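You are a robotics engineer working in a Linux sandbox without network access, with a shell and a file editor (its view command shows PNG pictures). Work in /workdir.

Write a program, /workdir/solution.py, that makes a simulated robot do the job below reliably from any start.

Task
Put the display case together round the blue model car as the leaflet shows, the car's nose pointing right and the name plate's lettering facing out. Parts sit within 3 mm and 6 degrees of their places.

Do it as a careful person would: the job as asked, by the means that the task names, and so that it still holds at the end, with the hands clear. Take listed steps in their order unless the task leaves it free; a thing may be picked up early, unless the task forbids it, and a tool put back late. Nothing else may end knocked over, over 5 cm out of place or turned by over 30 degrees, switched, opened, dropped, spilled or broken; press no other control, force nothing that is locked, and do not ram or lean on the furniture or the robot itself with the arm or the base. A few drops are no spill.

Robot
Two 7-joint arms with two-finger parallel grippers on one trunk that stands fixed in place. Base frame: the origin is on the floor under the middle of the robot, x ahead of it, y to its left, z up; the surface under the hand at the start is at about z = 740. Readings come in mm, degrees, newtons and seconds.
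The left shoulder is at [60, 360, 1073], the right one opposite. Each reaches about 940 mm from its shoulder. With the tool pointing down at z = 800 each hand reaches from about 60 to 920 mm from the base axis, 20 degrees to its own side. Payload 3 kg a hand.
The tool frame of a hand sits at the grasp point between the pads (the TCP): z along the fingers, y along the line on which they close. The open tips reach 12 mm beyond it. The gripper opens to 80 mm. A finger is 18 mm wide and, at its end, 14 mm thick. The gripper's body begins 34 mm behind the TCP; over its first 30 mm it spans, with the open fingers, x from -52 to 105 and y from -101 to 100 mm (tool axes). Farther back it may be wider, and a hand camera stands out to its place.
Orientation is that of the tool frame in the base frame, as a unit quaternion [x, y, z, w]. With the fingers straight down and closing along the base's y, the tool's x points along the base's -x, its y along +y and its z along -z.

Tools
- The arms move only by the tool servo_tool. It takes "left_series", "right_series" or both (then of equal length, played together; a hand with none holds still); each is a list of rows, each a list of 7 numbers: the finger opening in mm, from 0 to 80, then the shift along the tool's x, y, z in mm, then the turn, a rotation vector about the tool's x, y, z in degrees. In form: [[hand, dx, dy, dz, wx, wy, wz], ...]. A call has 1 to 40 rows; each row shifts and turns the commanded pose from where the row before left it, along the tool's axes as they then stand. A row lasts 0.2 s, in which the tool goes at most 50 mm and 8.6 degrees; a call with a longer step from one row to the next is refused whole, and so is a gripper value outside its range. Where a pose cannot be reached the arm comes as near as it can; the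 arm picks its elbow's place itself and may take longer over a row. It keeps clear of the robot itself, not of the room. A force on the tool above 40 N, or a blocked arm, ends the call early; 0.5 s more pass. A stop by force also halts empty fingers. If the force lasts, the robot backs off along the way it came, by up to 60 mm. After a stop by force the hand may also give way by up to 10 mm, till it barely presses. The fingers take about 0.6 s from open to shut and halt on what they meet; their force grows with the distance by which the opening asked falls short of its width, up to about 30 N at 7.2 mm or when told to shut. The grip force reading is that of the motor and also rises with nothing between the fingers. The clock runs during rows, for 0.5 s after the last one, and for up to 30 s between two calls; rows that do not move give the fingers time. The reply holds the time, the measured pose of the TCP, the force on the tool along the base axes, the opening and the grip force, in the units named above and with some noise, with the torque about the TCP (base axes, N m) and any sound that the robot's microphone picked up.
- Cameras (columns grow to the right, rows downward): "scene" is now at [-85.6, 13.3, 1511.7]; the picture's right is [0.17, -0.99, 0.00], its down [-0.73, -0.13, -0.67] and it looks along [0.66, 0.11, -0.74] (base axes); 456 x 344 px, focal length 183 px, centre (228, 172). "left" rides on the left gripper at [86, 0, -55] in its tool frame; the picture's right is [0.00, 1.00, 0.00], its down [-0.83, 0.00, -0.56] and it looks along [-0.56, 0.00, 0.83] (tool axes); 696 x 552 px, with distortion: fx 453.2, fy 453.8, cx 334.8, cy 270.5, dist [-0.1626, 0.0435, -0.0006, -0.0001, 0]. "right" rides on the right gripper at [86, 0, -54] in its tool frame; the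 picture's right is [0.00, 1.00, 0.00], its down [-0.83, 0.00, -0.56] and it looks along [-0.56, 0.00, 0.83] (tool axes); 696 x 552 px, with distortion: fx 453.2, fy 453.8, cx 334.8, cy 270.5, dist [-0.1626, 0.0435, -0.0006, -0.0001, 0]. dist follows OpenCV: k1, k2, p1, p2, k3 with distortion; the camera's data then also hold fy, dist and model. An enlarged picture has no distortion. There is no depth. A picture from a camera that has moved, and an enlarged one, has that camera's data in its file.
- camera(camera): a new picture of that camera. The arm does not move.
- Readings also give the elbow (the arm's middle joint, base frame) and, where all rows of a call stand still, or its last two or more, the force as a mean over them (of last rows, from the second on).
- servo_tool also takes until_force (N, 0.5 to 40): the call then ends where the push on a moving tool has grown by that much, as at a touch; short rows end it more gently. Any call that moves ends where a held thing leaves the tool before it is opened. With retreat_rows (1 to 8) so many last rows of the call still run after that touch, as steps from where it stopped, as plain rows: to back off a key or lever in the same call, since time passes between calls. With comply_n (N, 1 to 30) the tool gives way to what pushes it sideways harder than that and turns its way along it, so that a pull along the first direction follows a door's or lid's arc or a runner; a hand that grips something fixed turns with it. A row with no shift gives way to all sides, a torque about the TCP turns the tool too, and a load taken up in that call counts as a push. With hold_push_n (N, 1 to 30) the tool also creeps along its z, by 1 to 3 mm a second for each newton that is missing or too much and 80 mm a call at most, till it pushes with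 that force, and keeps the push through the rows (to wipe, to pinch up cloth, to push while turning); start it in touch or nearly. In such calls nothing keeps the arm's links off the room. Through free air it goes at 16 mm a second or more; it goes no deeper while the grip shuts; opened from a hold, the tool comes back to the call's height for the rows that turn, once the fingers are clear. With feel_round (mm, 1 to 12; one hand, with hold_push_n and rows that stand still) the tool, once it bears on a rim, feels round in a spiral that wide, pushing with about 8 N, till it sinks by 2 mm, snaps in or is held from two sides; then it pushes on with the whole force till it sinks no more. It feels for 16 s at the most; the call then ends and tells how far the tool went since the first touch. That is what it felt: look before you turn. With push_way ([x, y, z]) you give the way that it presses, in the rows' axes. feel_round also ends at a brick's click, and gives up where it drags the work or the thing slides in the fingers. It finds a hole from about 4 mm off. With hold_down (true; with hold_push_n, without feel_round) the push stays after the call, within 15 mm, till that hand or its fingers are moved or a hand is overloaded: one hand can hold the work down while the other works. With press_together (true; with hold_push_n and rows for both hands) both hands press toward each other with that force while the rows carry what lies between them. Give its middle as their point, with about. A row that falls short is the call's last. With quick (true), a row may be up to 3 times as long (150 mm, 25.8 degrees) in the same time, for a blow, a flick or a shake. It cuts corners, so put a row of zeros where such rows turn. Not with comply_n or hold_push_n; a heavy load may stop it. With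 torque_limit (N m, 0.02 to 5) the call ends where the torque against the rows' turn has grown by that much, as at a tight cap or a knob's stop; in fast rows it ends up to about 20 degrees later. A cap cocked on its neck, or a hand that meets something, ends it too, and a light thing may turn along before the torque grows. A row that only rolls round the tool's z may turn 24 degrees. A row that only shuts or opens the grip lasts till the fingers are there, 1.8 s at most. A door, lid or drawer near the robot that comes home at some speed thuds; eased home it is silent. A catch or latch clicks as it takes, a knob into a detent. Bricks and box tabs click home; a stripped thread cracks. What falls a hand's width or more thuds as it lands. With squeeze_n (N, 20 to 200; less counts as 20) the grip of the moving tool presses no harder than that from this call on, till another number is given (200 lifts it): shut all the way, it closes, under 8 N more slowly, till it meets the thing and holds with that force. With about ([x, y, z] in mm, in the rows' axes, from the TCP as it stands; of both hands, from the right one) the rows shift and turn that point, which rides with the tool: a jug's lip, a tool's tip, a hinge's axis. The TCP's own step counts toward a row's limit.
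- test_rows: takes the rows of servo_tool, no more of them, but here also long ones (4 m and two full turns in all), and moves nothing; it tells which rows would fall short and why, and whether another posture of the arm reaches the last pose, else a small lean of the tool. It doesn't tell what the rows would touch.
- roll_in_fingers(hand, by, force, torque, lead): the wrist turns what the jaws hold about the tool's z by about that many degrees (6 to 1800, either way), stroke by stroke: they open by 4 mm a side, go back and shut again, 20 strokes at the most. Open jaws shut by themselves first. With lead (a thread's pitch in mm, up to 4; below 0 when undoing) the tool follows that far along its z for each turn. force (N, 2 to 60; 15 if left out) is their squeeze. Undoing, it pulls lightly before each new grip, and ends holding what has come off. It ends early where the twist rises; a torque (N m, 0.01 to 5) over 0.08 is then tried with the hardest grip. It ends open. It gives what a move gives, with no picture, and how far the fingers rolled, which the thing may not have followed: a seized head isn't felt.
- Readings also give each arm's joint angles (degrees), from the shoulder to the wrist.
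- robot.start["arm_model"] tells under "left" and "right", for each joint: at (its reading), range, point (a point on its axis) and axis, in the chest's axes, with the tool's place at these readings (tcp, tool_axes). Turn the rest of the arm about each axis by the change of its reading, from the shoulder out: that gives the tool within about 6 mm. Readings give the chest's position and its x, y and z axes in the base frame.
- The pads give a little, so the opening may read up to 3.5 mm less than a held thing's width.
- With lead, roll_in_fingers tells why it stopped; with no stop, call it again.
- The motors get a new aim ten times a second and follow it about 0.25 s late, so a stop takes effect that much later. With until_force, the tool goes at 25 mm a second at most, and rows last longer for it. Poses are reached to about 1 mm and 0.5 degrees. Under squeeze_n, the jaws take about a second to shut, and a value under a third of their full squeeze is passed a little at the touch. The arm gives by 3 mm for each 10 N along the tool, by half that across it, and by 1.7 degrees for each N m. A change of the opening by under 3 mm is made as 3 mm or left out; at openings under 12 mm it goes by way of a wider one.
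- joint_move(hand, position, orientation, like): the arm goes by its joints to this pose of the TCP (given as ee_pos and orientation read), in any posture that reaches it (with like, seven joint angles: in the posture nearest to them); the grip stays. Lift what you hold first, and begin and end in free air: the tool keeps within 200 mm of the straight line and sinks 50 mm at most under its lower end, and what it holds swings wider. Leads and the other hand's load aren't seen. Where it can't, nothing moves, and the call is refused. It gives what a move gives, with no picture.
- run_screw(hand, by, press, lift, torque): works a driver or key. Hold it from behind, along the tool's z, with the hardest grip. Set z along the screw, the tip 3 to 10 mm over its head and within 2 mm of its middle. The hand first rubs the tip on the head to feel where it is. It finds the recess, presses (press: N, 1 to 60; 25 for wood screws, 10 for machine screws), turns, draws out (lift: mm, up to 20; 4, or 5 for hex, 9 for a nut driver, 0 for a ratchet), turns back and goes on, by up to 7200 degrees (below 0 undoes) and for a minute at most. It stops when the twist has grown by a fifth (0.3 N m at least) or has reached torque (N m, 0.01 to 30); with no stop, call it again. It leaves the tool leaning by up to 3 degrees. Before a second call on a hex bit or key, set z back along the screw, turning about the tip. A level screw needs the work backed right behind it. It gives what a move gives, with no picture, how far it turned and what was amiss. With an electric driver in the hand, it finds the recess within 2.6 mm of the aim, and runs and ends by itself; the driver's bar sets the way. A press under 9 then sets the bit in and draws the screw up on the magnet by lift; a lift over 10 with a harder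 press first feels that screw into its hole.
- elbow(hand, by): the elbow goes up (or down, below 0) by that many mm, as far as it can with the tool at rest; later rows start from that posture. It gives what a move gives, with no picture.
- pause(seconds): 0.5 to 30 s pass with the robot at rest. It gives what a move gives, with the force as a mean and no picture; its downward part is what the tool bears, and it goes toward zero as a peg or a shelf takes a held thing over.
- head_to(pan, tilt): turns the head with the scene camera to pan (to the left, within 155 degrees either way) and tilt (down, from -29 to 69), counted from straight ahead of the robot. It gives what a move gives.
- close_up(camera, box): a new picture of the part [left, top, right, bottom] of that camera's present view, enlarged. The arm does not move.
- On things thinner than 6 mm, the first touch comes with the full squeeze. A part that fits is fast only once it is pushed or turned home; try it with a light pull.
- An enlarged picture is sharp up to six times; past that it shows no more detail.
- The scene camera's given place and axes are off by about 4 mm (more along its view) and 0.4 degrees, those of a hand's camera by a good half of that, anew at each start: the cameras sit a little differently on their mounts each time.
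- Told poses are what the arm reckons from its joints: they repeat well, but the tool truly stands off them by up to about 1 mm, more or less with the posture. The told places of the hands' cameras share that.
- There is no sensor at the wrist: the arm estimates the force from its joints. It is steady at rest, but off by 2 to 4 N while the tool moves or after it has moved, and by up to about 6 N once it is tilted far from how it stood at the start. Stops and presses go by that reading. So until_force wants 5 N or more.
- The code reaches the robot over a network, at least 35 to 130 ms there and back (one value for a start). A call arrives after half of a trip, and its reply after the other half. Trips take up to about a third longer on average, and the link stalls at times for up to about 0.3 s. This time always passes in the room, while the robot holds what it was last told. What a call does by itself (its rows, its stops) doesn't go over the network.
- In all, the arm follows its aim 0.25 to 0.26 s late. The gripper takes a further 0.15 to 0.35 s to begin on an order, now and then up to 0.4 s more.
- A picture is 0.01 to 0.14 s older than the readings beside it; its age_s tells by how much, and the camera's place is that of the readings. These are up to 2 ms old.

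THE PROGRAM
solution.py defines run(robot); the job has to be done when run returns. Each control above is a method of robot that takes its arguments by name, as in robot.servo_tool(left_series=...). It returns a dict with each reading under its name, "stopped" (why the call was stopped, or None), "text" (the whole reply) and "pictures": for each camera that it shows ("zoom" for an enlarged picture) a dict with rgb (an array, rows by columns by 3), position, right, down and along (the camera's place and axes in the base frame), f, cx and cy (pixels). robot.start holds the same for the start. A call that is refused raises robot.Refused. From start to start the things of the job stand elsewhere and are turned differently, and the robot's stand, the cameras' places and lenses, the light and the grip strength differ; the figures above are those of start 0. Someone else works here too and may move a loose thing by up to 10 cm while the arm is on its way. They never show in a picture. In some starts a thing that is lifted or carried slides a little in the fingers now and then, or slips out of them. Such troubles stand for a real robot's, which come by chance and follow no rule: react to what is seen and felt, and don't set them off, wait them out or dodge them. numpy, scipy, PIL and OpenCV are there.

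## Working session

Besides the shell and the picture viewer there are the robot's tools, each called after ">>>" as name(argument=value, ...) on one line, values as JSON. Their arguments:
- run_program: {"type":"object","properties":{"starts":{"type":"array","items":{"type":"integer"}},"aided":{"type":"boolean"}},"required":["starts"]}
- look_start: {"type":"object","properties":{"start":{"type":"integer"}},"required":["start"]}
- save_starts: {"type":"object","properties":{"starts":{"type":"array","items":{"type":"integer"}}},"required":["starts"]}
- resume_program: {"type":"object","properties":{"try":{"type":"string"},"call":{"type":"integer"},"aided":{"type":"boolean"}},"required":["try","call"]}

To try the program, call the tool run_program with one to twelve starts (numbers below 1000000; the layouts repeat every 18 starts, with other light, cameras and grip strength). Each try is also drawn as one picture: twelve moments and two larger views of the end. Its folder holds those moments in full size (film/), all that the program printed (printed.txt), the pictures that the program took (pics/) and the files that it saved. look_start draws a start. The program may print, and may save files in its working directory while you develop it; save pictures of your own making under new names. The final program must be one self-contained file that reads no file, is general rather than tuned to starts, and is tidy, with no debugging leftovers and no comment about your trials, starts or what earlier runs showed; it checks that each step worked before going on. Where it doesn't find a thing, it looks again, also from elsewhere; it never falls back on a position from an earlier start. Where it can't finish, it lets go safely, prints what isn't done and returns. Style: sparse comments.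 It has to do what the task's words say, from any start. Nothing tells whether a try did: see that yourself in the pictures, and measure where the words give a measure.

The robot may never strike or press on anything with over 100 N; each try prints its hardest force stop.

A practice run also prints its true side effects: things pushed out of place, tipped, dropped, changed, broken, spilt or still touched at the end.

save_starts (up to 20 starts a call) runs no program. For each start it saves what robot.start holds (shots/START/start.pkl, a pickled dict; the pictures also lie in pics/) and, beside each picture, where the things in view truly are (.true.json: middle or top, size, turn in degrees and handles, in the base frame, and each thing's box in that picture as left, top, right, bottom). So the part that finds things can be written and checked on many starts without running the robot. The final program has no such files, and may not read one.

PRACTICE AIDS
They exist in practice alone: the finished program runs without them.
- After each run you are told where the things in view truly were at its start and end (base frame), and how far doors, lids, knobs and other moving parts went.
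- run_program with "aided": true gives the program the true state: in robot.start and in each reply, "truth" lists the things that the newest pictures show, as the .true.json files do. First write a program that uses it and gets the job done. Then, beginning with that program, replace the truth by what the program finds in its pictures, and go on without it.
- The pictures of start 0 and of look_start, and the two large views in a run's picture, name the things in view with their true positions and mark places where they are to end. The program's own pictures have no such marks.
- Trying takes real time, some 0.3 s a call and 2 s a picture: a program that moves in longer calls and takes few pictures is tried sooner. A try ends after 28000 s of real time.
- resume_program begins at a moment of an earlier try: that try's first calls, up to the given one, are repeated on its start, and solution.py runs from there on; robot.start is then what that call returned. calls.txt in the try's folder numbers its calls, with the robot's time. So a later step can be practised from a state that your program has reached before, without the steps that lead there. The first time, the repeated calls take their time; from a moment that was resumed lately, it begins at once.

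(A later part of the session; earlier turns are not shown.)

```bash
cd /workdir; ls; wc -l src/*.py; cat build.sh
```

```text
__pycache__
aid.py
build.sh
dev.py
drop.py
drops.py
e.py
ed.py
ev.py
geo.py
ih.py
k1.py
k2.py
lib.py
mock.py
mont.py
pics
refine.py
runs
sh.py
shots
solution.py
src
start0
t1.py
t10.py
t11.py
t12.py
t13.py
t14.py
t15.py
t16.py
t17.py
t18.py
t19.py
t2.py
t20.py
t21.py
t22.py
t23.py
t24.py
t25.py
t26.py
t27.py
t28.py
t29.py
t3.py
t30.py
t31.py
t32.py
t33.py
t4.py
t5.py
t6.py
t7.py
t8.py
t9.py
tab.py
tab2.py
tmp
tr.py
v.py
  255 src/a_core.py
  256 src/b_shapes.py
  185 src/c_vision.py
  235 src/d_search.py
  230 src/e_cell.py
  172 src/f_find.py
  460 src/g_build.py
   63 src/z_dev.py
 1856 total
#!/bin/bash
# build.sh dev | final
cd /workdir
if [ "$1" = final ]; then cat src/[a-y]_*.py | grep -v '#D$' > solution.py; else cat src/[a-z]_*.py > solution.py; fi
python3 -m py_compile solution.py && wc -l solution.py
```

```bash
cd /workdir; cat src/a_core.py src/b_shapes.py
```

```text
"""Assembles the display case: posts, car, long panes, short panes, lid, name plate."""
import collections
import contextlib
import copy
import functools
import itertools
import operator

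import cv2
import numpy as np
from scipy.spatial.transform import Rotation

# Poses are 4 x 4 matrices in mm. The kit frame lies in the middle of the plinth's top face,
# x away from the name plate's side and z up.


def pose(x=0.0, y=0.0, z=0.0, yaw=0.0, pitch=0.0, roll=0.0):
    a = np.radians([yaw, pitch, roll])
    (cy, cp, cr), (sy, sp, sr) = np.cos(a), np.sin(a)
    return np.array([[cy * cp, cy * sp * sr - sy * cr, cy * sp * cr + sy * sr, x],
                     [sy * cp, sy * sp * sr + cy * cr, sy * sp * cr - cy * sr, y],
                     [-sp, cp * sr, cp * cr, z], [0, 0, 0, 1]])


def twist(v):
    """Pose from a shift and a rotation vector in degrees."""
    m = np.eye(4)
    m[:3, :3] = cv2.Rodrigues(np.radians(np.asarray(v[3:6], float)))[0]
    m[:3, 3] = v[:3]
    return m


def untwist(m):
    return np.r_[m[:3, 3], Rotation.from_matrix(m[:3, :3]).as_rotvec(degrees=True)]


def inv(m):
    out = np.eye(4)
    out[:3, :3] = m[:3, :3].T
    out[:3, 3] = -m[:3, :3].T @ m[:3, 3]
    return out


def apply(m, points):
    return np.asarray(points, float) @ m[:3, :3].T + m[:3, 3]


def shifted(m, v):
    out = m.copy()
    out[:3, 3] += v
    return out


def raised(m, dz):
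    return shifted(m, (0, 0, dz))


def at_height(m, z):
    return raised(m, z - m[2, 3])


def apart(a, b):
    """Distance and angle between two poses."""
    d = untwist(inv(a) @ b)
    return np.linalg.norm(d[:3]), np.linalg.norm(d[3:])


def heading(m):
    return np.degrees(np.arctan2(m[1, 0], m[0, 0]))


def wrapped(angle):
    return (angle + 180) % 360 - 180


def unit(v):
    v = np.asarray(v, float)
    return v / np.maximum(np.linalg.norm(v, axis=-1, keepdims=True), 1e-9)


DOWN = pose(pitch=180)


def tool(x=0.0, y=0.0, z=0.0, yaw=0.0, lean=0.0):
    """Fingers down, camera behind them; a lean points the fingers away from the camera's side."""
    return pose(x, y, z, yaw, -lean) @ DOWN


class Trouble(Exception):
    """A step did not go as planned and has to be looked at again."""


class Failure(Exception):
    """The job cannot go on."""


# ---------------------------------------------------------------- arms


class Linkage:
    """The joints of an arm, to foresee where its elbow goes."""

    def __init__(self, start, name):
        model, chest = start["arm_model"][name], np.array(start["chest position"])
        self.zero, self.axes, self.points = np.array(model["at"]), unit(model["axis"]), np.array(model["point"]) + chest
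        self.middle, self.span = np.mean(model["range"], 1), np.ptp(model["range"], axis=1) / 2
        self.tool = pose(*(chest + model["tcp"]))
        self.tool[:3, :3] = np.transpose(model["tool_axes"])

    def state(self, joints):
        """Tool pose, Jacobian and elbow."""
        m, points, axes = np.eye(4), [], []
        for point, axis, angle in zip(self.points, self.axes, joints - self.zero):
            points.append(apply(m, point)), axes.append(m[:3, :3] @ axis)
            turn = twist(np.r_[point, axis * angle])
            m = m @ shifted(turn, -turn[:3, :3] @ point)
        m = m @ self.tool
        return m, np.c_[np.radians(np.cross(axes, m[:3, 3] - points)), axes].T, points[3]

    def toward(self, joints, place):
        """The least change of the joints that takes the tool to a near place."""
        now, jacobian, _ = self.state(joints)
        miss = untwist(inv(now) @ place).reshape(2, 3) @ now[:3, :3].T
        return joints + np.linalg.lstsq(jacobian, miss.ravel(), rcond=None)[0]

    def swing(self, joints, sign):
        """Postures with the same tool pose, the elbow turned ever farther one way."""
        place, way, postures = self.state(joints)[0], sign * np.eye(7)[2], [joints]
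        for _ in range(8):
            free = np.linalg.svd(self.state(postures[-1])[1])[2][-1]
            way = free * np.sign(free @ way)
            postures.append(self.toward(postures[-1] + 16 * way, place))
        return list(itertools.takewhile(lambda q: np.all(abs(q - self.middle) < self.span - 3), postures[1:]))


class Arm:
    def __init__(self, robot, name):
        self.robot, self.name = robot, name
        self.side = 1 if name == "left" else -1
        self.links = Linkage(robot.start, name)
        self.shoulder = self.links.points[0]
        self.other = self.load = self.held = None
        self.offset = np.eye(4)
        self.read(robot.start)
        self.aim, self.easy, self.grip = self.pose, self.joints, 80.0

    def read(self, reply):
        told = pose(*reply[self.name + "_ee_pos"])
        told[:3, :3] = Rotation.from_quat(reply[self.name + "_orientation"]).as_matrix()
        self.pose = self.offset @ told
        self.width, self.elbow = reply[self.name + "_width"], reply[self.name + "_elbow"]
        self.joints = np.array(reply[self.name + "_joint angles"])
        self.force = np.array(reply[self.name + "_ft_force"])
        if self.load:
            self.load.pose = self.pose @ self.held

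    def call(self, control, **arguments):
        reply = getattr(self.robot, control)(**arguments)
        for arm in (self, self.other):
            if arm.name + "_ee_pos" in reply:
                arm.read(reply)
        return reply

    def correct(self, shift):
        """Takes in that the tool is really moved by shift from where it was thought to be."""
        self.offset, self.pose, self.aim = shift @ self.offset, shift @ self.pose, shift @ self.aim

    def body(self, place=None, width=None):
        return Thing(hand_shape(round(self.width if width is None else width)), self.pose if place is None else place)

    def wrist(self, m):
        return m[:3, 3] - 207 * m[:3, 2]

    def split(self, m):
        """A tool pose as position, tilt vector and the yaw that the last joint can reach."""
        axis = np.cross((0, 0, -1), m[:3, 2])
        tilt = unit(axis) * np.degrees(np.arccos(np.clip(-m[2, 2], -1, 1)))
        yaw = heading(twist(np.r_[0, 0, 0, -tilt]) @ m @ DOWN)
        x, y, _ = self.wrist(m) - self.shoulder
        middle = np.degrees(np.arctan2(y, x)) - 45 * self.side + self.wind(m)
        return np.r_[m[:3, 3], tilt, middle + wrapped(yaw - middle)]

    @staticmethod
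    def join(v):
        return twist(v[:6]) @ tool(yaw=v[6])

    def wind(self, m):
        """Roughly how far the last joint stands from the middle of its range."""
        x, y, _ = (unit(self.wrist(m) - self.shoulder) - (0, 0, 0.4)) @ m[:3, :3]
        return wrapped(45 * self.side - np.degrees(np.arctan2(y, -x)))

    def strain(self, m):
        """Above 1 the arm is too stretched, too folded or too wound up to work well."""
        d = self.wrist(m) - self.shoulder
        along = d @ m[:3, 2]
        reach = np.hypot(np.linalg.norm(d - along * m[:3, 2]) - 88, along)
        return max(reach / 700, 230 / max(reach, 1), abs(self.wind(m)) / 160)

    def line(self, start, end, step, turn, eased=False):
        """Poses on the way from start to end, at most step and turn apart."""
        a, b = self.split(start), self.split(end)
        if apart(start, end)[1] < 20:
            b[6] = a[6] + wrapped(b[6] - a[6])
        angle = np.linalg.norm(b[3:6] - a[3:6]) + abs(b[6] - a[6])
        n = int(max(1, np.ceil(np.linalg.norm(b[:3] - a[:3]) / step), np.ceil(angle / turn)))
        pace = np.r_[0.25, 0.75, np.ones(n - 2), 0.75, 0.25] if eased and n > 1 else np.ones(n)
        return [self.join(a + (b - a) * s) for s in np.cumsum(pace) / pace.sum()]

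    def way(self, targets, step, turn, eased=False):
        return [m for start, end in chain([self.aim, *targets]) for m in self.line(start, end, step, turn, eased)]

    def rows(self, targets, step, turn, eased=False):
        way = [self.aim] + self.way(targets, step, turn, eased)
        return [[float(self.grip)] + untwist(inv(a) @ b).tolist() for a, b in chain(way)]

    def reaches(self, targets):
        try:
            reply = self.robot.test_rows(**{self.name + "_series": self.rows(targets, 400, 60)})
        except self.robot.Refused:
            return False
        return "short" not in reply["text"]

    def play(self, rows, **options):
        """Runs rows and keeps track of the commanded pose; returns why they were stopped."""
        for first in range(0, len(rows), 40):
            part = rows[first:first + 40]
            reply = self.call("servo_tool", **{self.name + "_series": part}, **options)
            if reply["stopped"]:
                self.aim = self.pose
                return reply["stopped"]
            for row in part:
                self.aim = self.aim @ twist(row[1:])
        return None

    def move(self, *targets, step=40, turn=7.5, **options):
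        stopped = self.play(self.rows(targets, step, turn, step > 8), **options)
        if not stopped:
            off = untwist(inv(self.aim) @ self.pose)
            self.aim = self.aim @ twist(off * (0.35 if np.linalg.norm(off[:3]) < 3 else 1))
        return stopped

    def jaws(self, width):
        self.grip = float(np.clip(width, 0, 80))
        return self.play([[self.grip, 0, 0, 0, 0, 0, 0]] * 2)

    def take_posture(self, joints, place):
        told = inv(self.offset) @ place
        try:
            reply = self.call("joint_move", hand=self.name, position=told[:3, 3].tolist(), like=joints.tolist(),
                              orientation=Rotation.from_matrix(told[:3, :3]).as_quat().tolist())
        except self.robot.Refused:
            return
        self.aim = self.pose if reply["stopped"] else place
        if reply["stopped"]:
            raise Trouble(f"the {self.name} arm was stopped: {reply['stopped']}")


# ---------------------------------------------------------------- shapes

SIGNS = list(itertools.product((-1, 1), repeat=2))
CORNERS = np.array(list(itertools.product((-1, 1), repeat=3)))


def box(x, y, z):
    """Middle and half sizes of a box; each side is a range or a half size about zero."""
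    ends = np.array([(-v, v) if np.isscalar(v) else sorted(v) for v in (x, y, z)], float)
    return np.r_[ends.mean(1), (ends[:, 1] - ends[:, 0]) / 2]


def outline(b, inset=0.0):
    """The edges of a box or a flat rectangle, left short of the corners."""
    lines = set()
    for axis, signs in itertools.product(range(3), SIGNS):
        if b[3 + axis] > inset:
            start = np.insert(np.delete(b[3:], axis) * signs, axis, 0) + b[:3]
            run = np.eye(3)[axis] * (b[3 + axis] - inset)
            lines.add((tuple(start - run), tuple(start + run)))
    return sorted(lines)


def chain(points):
    return list(zip(points[:-1], points[1:]))


def mirrored(points):
    return chain(np.array(points)) + chain(np.array(points) * (1, -1, 1))


def arc(radius, place, span=180):
    a = np.radians(np.linspace(-span, span, 21))
    return chain(apply(place, radius * np.c_[np.cos(a), np.sin(a), 0 * a]))


def dots(lines, step):
    """Points on the lines, each with its line's direction."""
    out = []
    for a, b in np.array(lines, float):
        n = max(1, round(np.linalg.norm(b - a) / step))
        out += [np.r_[a + (b - a) * (i + 0.5) / n, unit(b - a)] for i in range(n)]
    return np.array(out)


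def grid(x, y, z):
    return np.array(list(itertools.product(x, y, z)), float)


class Shape:
    """boxes bound the shape and core hides its own edges; an opaque one hides all behind its boxes.

    turns leave it looking the same, and rough is how far its edges may be off.
    """

    def __init__(self, boxes, edges=(), core=None, paint=None, rests=(), turns=(np.eye(4),), grips=(), opaque=False,
                 rough=0.15):
        self.boxes = np.array(boxes)
        self.core = self.boxes if core is None else np.array(core).reshape(-1, 6)
        self.cover = self.boxes if opaque else self.core
        self.edges = np.vstack(edges) if len(edges) else None
        self.paint, self.rests, self.turns, self.opaque, self.rough = paint, rests, turns, opaque, rough
        self.grips = sorted(grips, key=lambda grip: grip.cost)
        self.corners = (self.boxes[:, None, :3] + self.boxes[:, None, 3:] * CORNERS).reshape(-1, 3)
        self.radius = np.linalg.norm(self.corners, axis=1).max()
        self.fallen = self

    def skin(self, count):
        """Points spread over the faces of the main box, each with its normal times its share of the area."""
        middle, half = self.boxes[0].reshape(2, 3)
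        areas, faces = 4 * half.prod() / half, []
        counts = np.ceil(2 * half / np.sqrt(areas.sum() / count)).astype(int)
        for axis, side in itertools.product(range(3), (-1, 1)):
            spans = [np.linspace(-1, 1, 2 * n + 1)[1::2] for n in counts]
            spans[axis] = [side]
            points = grid(*spans) * half + middle
            faces.append(np.c_[points, np.tile(np.eye(3)[axis] * side * areas[axis] / len(points), (len(points), 1))])
        return np.vstack(faces)

    def levelled(self, place):
        """The nearest attitudes to that of the place in which the shape can rest on level ground."""
        ups = {tuple(np.round(turn[:3, :3] @ rest[2, :3])) for rest in self.rests for turn in self.turns}
        for up in sorted((place[:3, :3] @ up for up in ups), key=lambda up: -up[2])[:2]:
            if up[2] > 0.5:
                tilt = np.degrees(np.arccos(min(up[2], 1)))
                yield twist(np.r_[0, 0, 0, unit(np.cross(up, (0, 0, 1))) * tilt]) @ shifted(place, -place[:3, 3])


class Thing:
    def __init__(self, shape, place):
        self.shape, self.pose, self.original = shape, place, self

    def at(self, place):
        moved = copy.copy(self)
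        moved.pose = place
        return moved

    def model(self, place):
        """The thing at that place, with the edges that show there."""
        moved = self.at(place)
        moved.shape = self.shape if place[2, 2] ** 2 > 0.99 else self.shape.fallen
        return moved

    def points(self, most=60):
        return apply(self.pose, self.shape.edges[::1 + len(self.shape.edges) // most, :3])

    def heights(self):
        z = apply(self.pose, self.shape.corners)[:, 2]
        return z.min(), z.max()

    def gap(self, other):
        """Clearance between two things, negative where they overlap."""
        m = inv(other.pose) @ self.pose
        far = np.linalg.norm(m[:3, 3]) - self.shape.radius - other.shape.radius
        if far > 40:
            return far
        turned = m[:3, :3].T
        axes = np.vstack([np.eye(3), turned, (turned @ SKEW).reshape(9, 3)])
        axes = unit(axes[np.linalg.norm(axes, axis=1) > 1e-3]).T
        a, b = self.shape.boxes, other.shape.boxes
        between = (apply(m, a[:, :3]) @ axes)[:, None] - b[:, :3] @ axes
        return (abs(between) - (a[:, 3:] @ abs(turned @ axes))[:, None] - b[:, 3:] @ abs(axes)).max(2).min()

    def covers(self, points, slack):
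        """Which points lie in the thing or within slack of it."""
        boxes = self.shape.boxes
        return (abs(apply(inv(self.pose), points)[:, None] - boxes[:, :3]) < boxes[:, 3:] + slack).all(2).any(1)

    def pierced(self, starts, rays, boxes):
        """Where along each ray it first meets one of the boxes."""
        m = inv(self.pose)
        rays = (rays @ m[:3, :3].T)[..., None, :] + 1e-9
        middle = (boxes[:, :3] - apply(m, starts)[..., None, :]) / rays
        half = np.maximum(boxes[:, 3:] - 0.25, 0.01) / abs(rays)
        enter, leave = (middle - half).max(-1), (middle + half).min(-1)
        return np.where((enter < leave) & (enter > 0), enter, np.inf).min(-1, initial=np.inf)


SKEW = np.cross(np.eye(3)[:, None], np.eye(3))
# A grip is the tool's pose in the part's frame. The part turns by skew about the tool's x as the
# fingers shut, and the tips feel up to sink deeper for the ground.
Grip = collections.namedtuple("Grip", "pose width opening cost skew sink", defaults=(0, 0))


@functools.lru_cache(None)
def hand_shape(width):
    w = width / 2
    boxes = [box(20, 101, (-110, -34)), box((-52, -20), 16, (-84, -44)), box((75, 110), 14, (-81, -46)),
             box((20, 80), 14, (-98, -62)), box(46, 46, (-270, -110))]
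    for s in (-1, 1):
        boxes += [box(9, (s * w, s * (w + 14)), (-5, 12)), box(10, (s * (w + 2), s * (w + 20)), (-14, -5)),
                  box(11, (s * (w + 4), s * (w + 27)), (-34, -14))]
    return Shape(boxes)


def post_shape():
    long_edges = [((i * x, j * y, -41), (i * x, j * y, 41)) for i, j in SIGNS for x, y in ((7, 7), (7, 2), (2, 7))]
    ends = [line for z in (-43.3, 43.3) for line in outline(box(3, 3, (z, z)), 0.6)]
    tips = [line for z in (-43.3, 43.3) for i, j in SIGNS
            for line in outline(box((3.2 * i, 5.9 * i), (3.2 * j, 5.9 * j), (z, z)), 0.6)]
    grips = [Grip(tool(0, 0, 27, 0, lean), 14, 26, abs(lean) / 30) for lean in (0, 8, -8, 15, -15, 22, -22, 30, -30)]
    grips += [Grip(tool(-back * side, 0, z, 0, lean * side), 14, opening, lean / 30 + back / 10 + 8 - opening / 3.25)
              for z, leans in ((27, (45, 60, 75, 90, 115)), (3, (60, 90, 115))) for lean in leans for side in (1, -1)
              for back in (0, 6.5, 9.5) for opening in (26, 20)]
    return Shape([box(7, 7, 43.5)], [dots(long_edges, 6), dots(ends, 1.2), dots(tips, 0.8)],
                 [box((2 * i, 7 * i), (2 * j, 7 * j), 41.5) for i, j in SIGNS] + [box(3, 3, 43.3)],
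                 {"grey": grid((-4, 4), (-4, 4), (-36, -18, 0, 18, 36))}, [pose(pitch=90), pose()],
                 [pose(yaw=yaw, roll=roll) for roll in (0, 180) for yaw in (0, 90, 180, 270)], grips, True)


def pane_shape(half):
    strips = [box(half - 1.8, 1.7, (z, z)) for z in (-33.6, 33.8)]
    long_edges = [((-b[3], y, b[2]), (b[3], y, b[2])) for b in strips for y in (-1.7, 1.7)]
    tips = [((i * b[3], -0.9, b[2]), (i * b[3], 0.9, b[2])) for b in strips for i in (-1, 1)]
    places = (0, -24, 24) if half < 60 else (0, -30, 30, -65, 65)
    grips = [Grip(tool(x, 0, 22, 0, lean), 3, 14, abs(lean) / 30 + abs(x) / 25)
             for x in places for lean in (0, 8, -8, 15, -15, 22, -22, 35, -35)]
    grips += [Grip(pose(x, 0, 22, roll=skew) @ tool(lean=lean), 3, 14 + 0.7 * abs(skew), 1.5 + abs(x) / 25 + abs(skew) / 8, -skew)
              for x in places for lean in (0, 22, -22) for skew in (14, -14, 28, -28)]
    grips += [Grip(pose(pitch=90) @ tool(0, 0, half - 8, 0, lean), 3, 16, 4) for lean in (0, 30, -30, 55, -55)]
    grips += [Grip(pose(roll=90 + roll) @ pose(x, pitch=-lean) @ tool(z=back - 0.59 * abs(roll)), 68 - abs(roll) / 6, opening,
                   20 - opening / 5 + abs(abs(x) - 35) / 30 + abs(roll) / 5 + abs(lean) / 15, 0, 6)
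              for x in (0, 35, -35, 65, -65, 95, -95) if abs(x) < half for opening in (80, 75) for roll in (0, 8, -8, 16, -16)
              for lean, back in ((0, 13), (25, 8), (-25, 8), (50, 6), (-50, 6))]
    shape = Shape([box(half, 1.5, 34)], [dots(long_edges, half / 14), dots(tips, 0.4)],
                  [box(half - 1.8, 1.9, (32.4 * s, 33.4 * s)) for s in (-1, 1)],
                  {"cyan": grid(np.linspace(6 - half, half - 6, 10), (0,), (-33.7, 33.7))}, [pose(roll=90), pose()],
                  [pose(), pose(yaw=180), pose(roll=180), pose(pitch=180)], grips)
    shape.fallen = copy.copy(shape)
    ends = [((x, 0, -30), (x, 0, 30)) for x in (-half, half)]
    shape.fallen.edges, shape.fallen.rough = np.vstack([dots(long_edges, half / 10), dots(ends, 3)]), 0.6
    return shape


def car_shape():
    lines = (mirrored([(13.5, 0, 22.8), (13.4, 23, 21.8), (33.3, 28.1, 10.9), (33.3, 0, 11.7)])
             + mirrored([(-21, 0, 24), (-21, 22.6, 23), (-34.8, 23.1, 19.2), (-34.7, 0, 20.3)])
             + mirrored([(13.1, 35.1, 9), (-20.6, 36.6, 11.8), (-20.8, 26.5, 22.5), (13.1, 25.8, 21.8)])
             + mirrored([(93.8, 0, -5.5), (93.6, 22.1, -6.7), (81.5, 32.2, 0.5), (54, 36.1, 9.1), (33.6, 36.2, 9.2)])
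             + mirrored([(-94.1, 0, 11.6), (-94.1, 32.3, 9.4), (-80.7, 37.4, 12.5), (-35.6, 38.5, 13.5)]))
    grips = [Grip(tool(2, 0, 12, yaw, lean), 77, 80, abs(lean) / 15 + (yaw == 0))
             for yaw in (180, 0) for lean in (0, 8, -8, 15, -15)]
    grips += [Grip(pose(-4, 0, 2, roll=roll) @ tool(0, 0, 14, yaw), 44, 70, 5) for roll in (90, -90) for yaw in (0, 180)]
    return Shape([box(94, 41, (-24, 13)), box((-75, 33), 35, (13, 17)), box((-40, 25), 28, (17, 24))],
                 [dots(lines, 3.5), dots(arc(11, pose(49.2, 0, 9, pitch=9), 140), 2)],
                 [box((-85, 30), 32, (-18, 7)), box((30, 80), 28, (-18, -2)), box((-20, 12), 22, (7, 20))],
                 {"blue": np.vstack([grid((-85, -60, 60, 75), (-24, 24), (3,)), grid((-10, 5), (-14, 14), (23,))])},
                 [pose(), pose(roll=90), pose(roll=-90)], grips=grips, opaque=True, rough=0.4)


def lid_shape():
    rim = [box(121.3, (61.5 * s, 65.3 * s), (-16.5, -5.5)) for s in (-1, 1)]
    rim += [box((117.5 * s, 121.3 * s), 65.3, (-16.5, -5.5)) for s in (-1, 1)]
    lines = [line for a, b, z in ((121.3, 65.3, -5.5), (117.5, 61.5, -5.5), (121.3, 65.3, -16.5), (117.5, 61.5, -14))
             for line in outline(box(a, b, (z, z)), 3)]
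    grips = [Grip(tool(0, 0, 9.5, yaw, lean), 23.5, 46, abs(lean) / 15 + abs(yaw - 90) / 60)
             for yaw in range(0, 180, 30) for lean in (0, 8, -8, 15, -15)]
    return Shape([box(121.5, 65.5, (-16.5, -5.5)), box(12, 12, (-5.5, 16.5))],
                 [dots(lines, 9), dots(arc(10, pose(z=16.5)) + arc(12, pose(z=14.4)), 3)], rim + [box(8, 8, (2, 14))],
                 {"gold": grid((-6, 6), (-6, 6), (12,)), "grey": dots(outline(box(119.4, 63.4, (-7, -7))), 40)[:, :3]},
                 [pose()], [pose(), pose(yaw=180)], grips)


def plate_shape():
    grips = [Grip(pose(roll=roll) @ tool(x, 0, back, yaw), 18 if roll % 180 else 12, 32, 1 + abs(x) / 20)
             for roll, back in ((0, 5), (180, 5), (90, 7.5), (-90, 7.5)) for x in (0, -22, 22) for yaw in (0, 180)]
    grips += [Grip(pose(z=up, roll=roll) @ tool(0, 0, back, yaw), 76, 80, 1.5 + (back + up) / 5)
              for roll in np.arange(0, 360, 7.5) for back, up in ((5, 0), (10.5, 0), (7.5, 3), (10, 3)) for yaw in (90, -90)]
    return Shape([box(38, 6, 9)], [dots(outline(box(37.9, 6, 9), 1.2), 2.5)],
                 paint={"gold": grid((-32, -16, 0, 16, 32), (-3, 3), (-5, 5))},
                 rests=[pose(roll=roll) for roll in (0, 90, 180, 270)], grips=grips)


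POST, CAR, LID, PLATE = post_shape(), car_shape(), lid_shape(), plate_shape()
PANES = LONG_PANE, SHORT_PANE = pane_shape(106.6), pane_shape(50.6)
RACKED = POST, LONG_PANE, SHORT_PANE
PLINTH = Shape([box(80, 126, (-22, 0))], [dots(outline(box(80, 126, 0), 3) + outline(box((-35, 55), 100, 0), 3), 4)])

TABLE, BOARD, WALL = -32.0, -22.0, -650.0
TABLE_HEIGHT, ELBOW_ROOM = 740.0, 165.0
BOARD_BOX = box((-107, 195), (-370, 350), (TABLE, BOARD))
BENCH = Shape([box((-215, 600), (WALL, 1400), (-72, TABLE)), BOARD_BOX], core=())
HOLDERS = Shape([box((143, 173), (-80, 110), (BOARD, -4))]
                + [box((x - 11, x + 11), (y - 9, y + 9), (BOARD, -4))
                   for xs, ys in (((-37, 105), (-175, -215)), ((112, 180), (145, 185))) for x in xs for y in ys])
STUDS = Shape([box((-70, -66), (24 * s, 28 * s), (0, 8)) for s in (-1, 1)]
              + [box((10 + 26 * i, 10 + 44 * i), (40 * j, 68 * j), (0, 5)) for i, j in SIGNS],
              [dots([((-68, y, 0.5), (-68, y, 5)) for y in (-28, -24, 24, 28)], 0.5)], ())
ROOM = Shape([box(1500, (WALL - 100, WALL), 1500), box((-100, 500), (560, 1200), (TABLE, 25))], core=())
LEAFLET = Shape([box((0, 80), 330, (0, 300))], core=())
PADS = Shape([box(54, 54, 10)], [dots([line for points in (
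    [(9.3, 48.9, -3.6), (9.3, 48.9, 8.3)], [(9.3, 41.5, 9.3), (9.3, 52, 9.3)], [(8, 49, -4.6), (-9, 48.9, -4.6)],
    [(-10, 41.5, -4.6), (-10, 48, -4.6)], [(9.3, 53.75, -3.6), (9.3, 53.75, 7.8)], [(-10, 40.4, -4), (-10, 40.4, 0.4)])
    for line in mirrored(points)], 0.7)], ())
```

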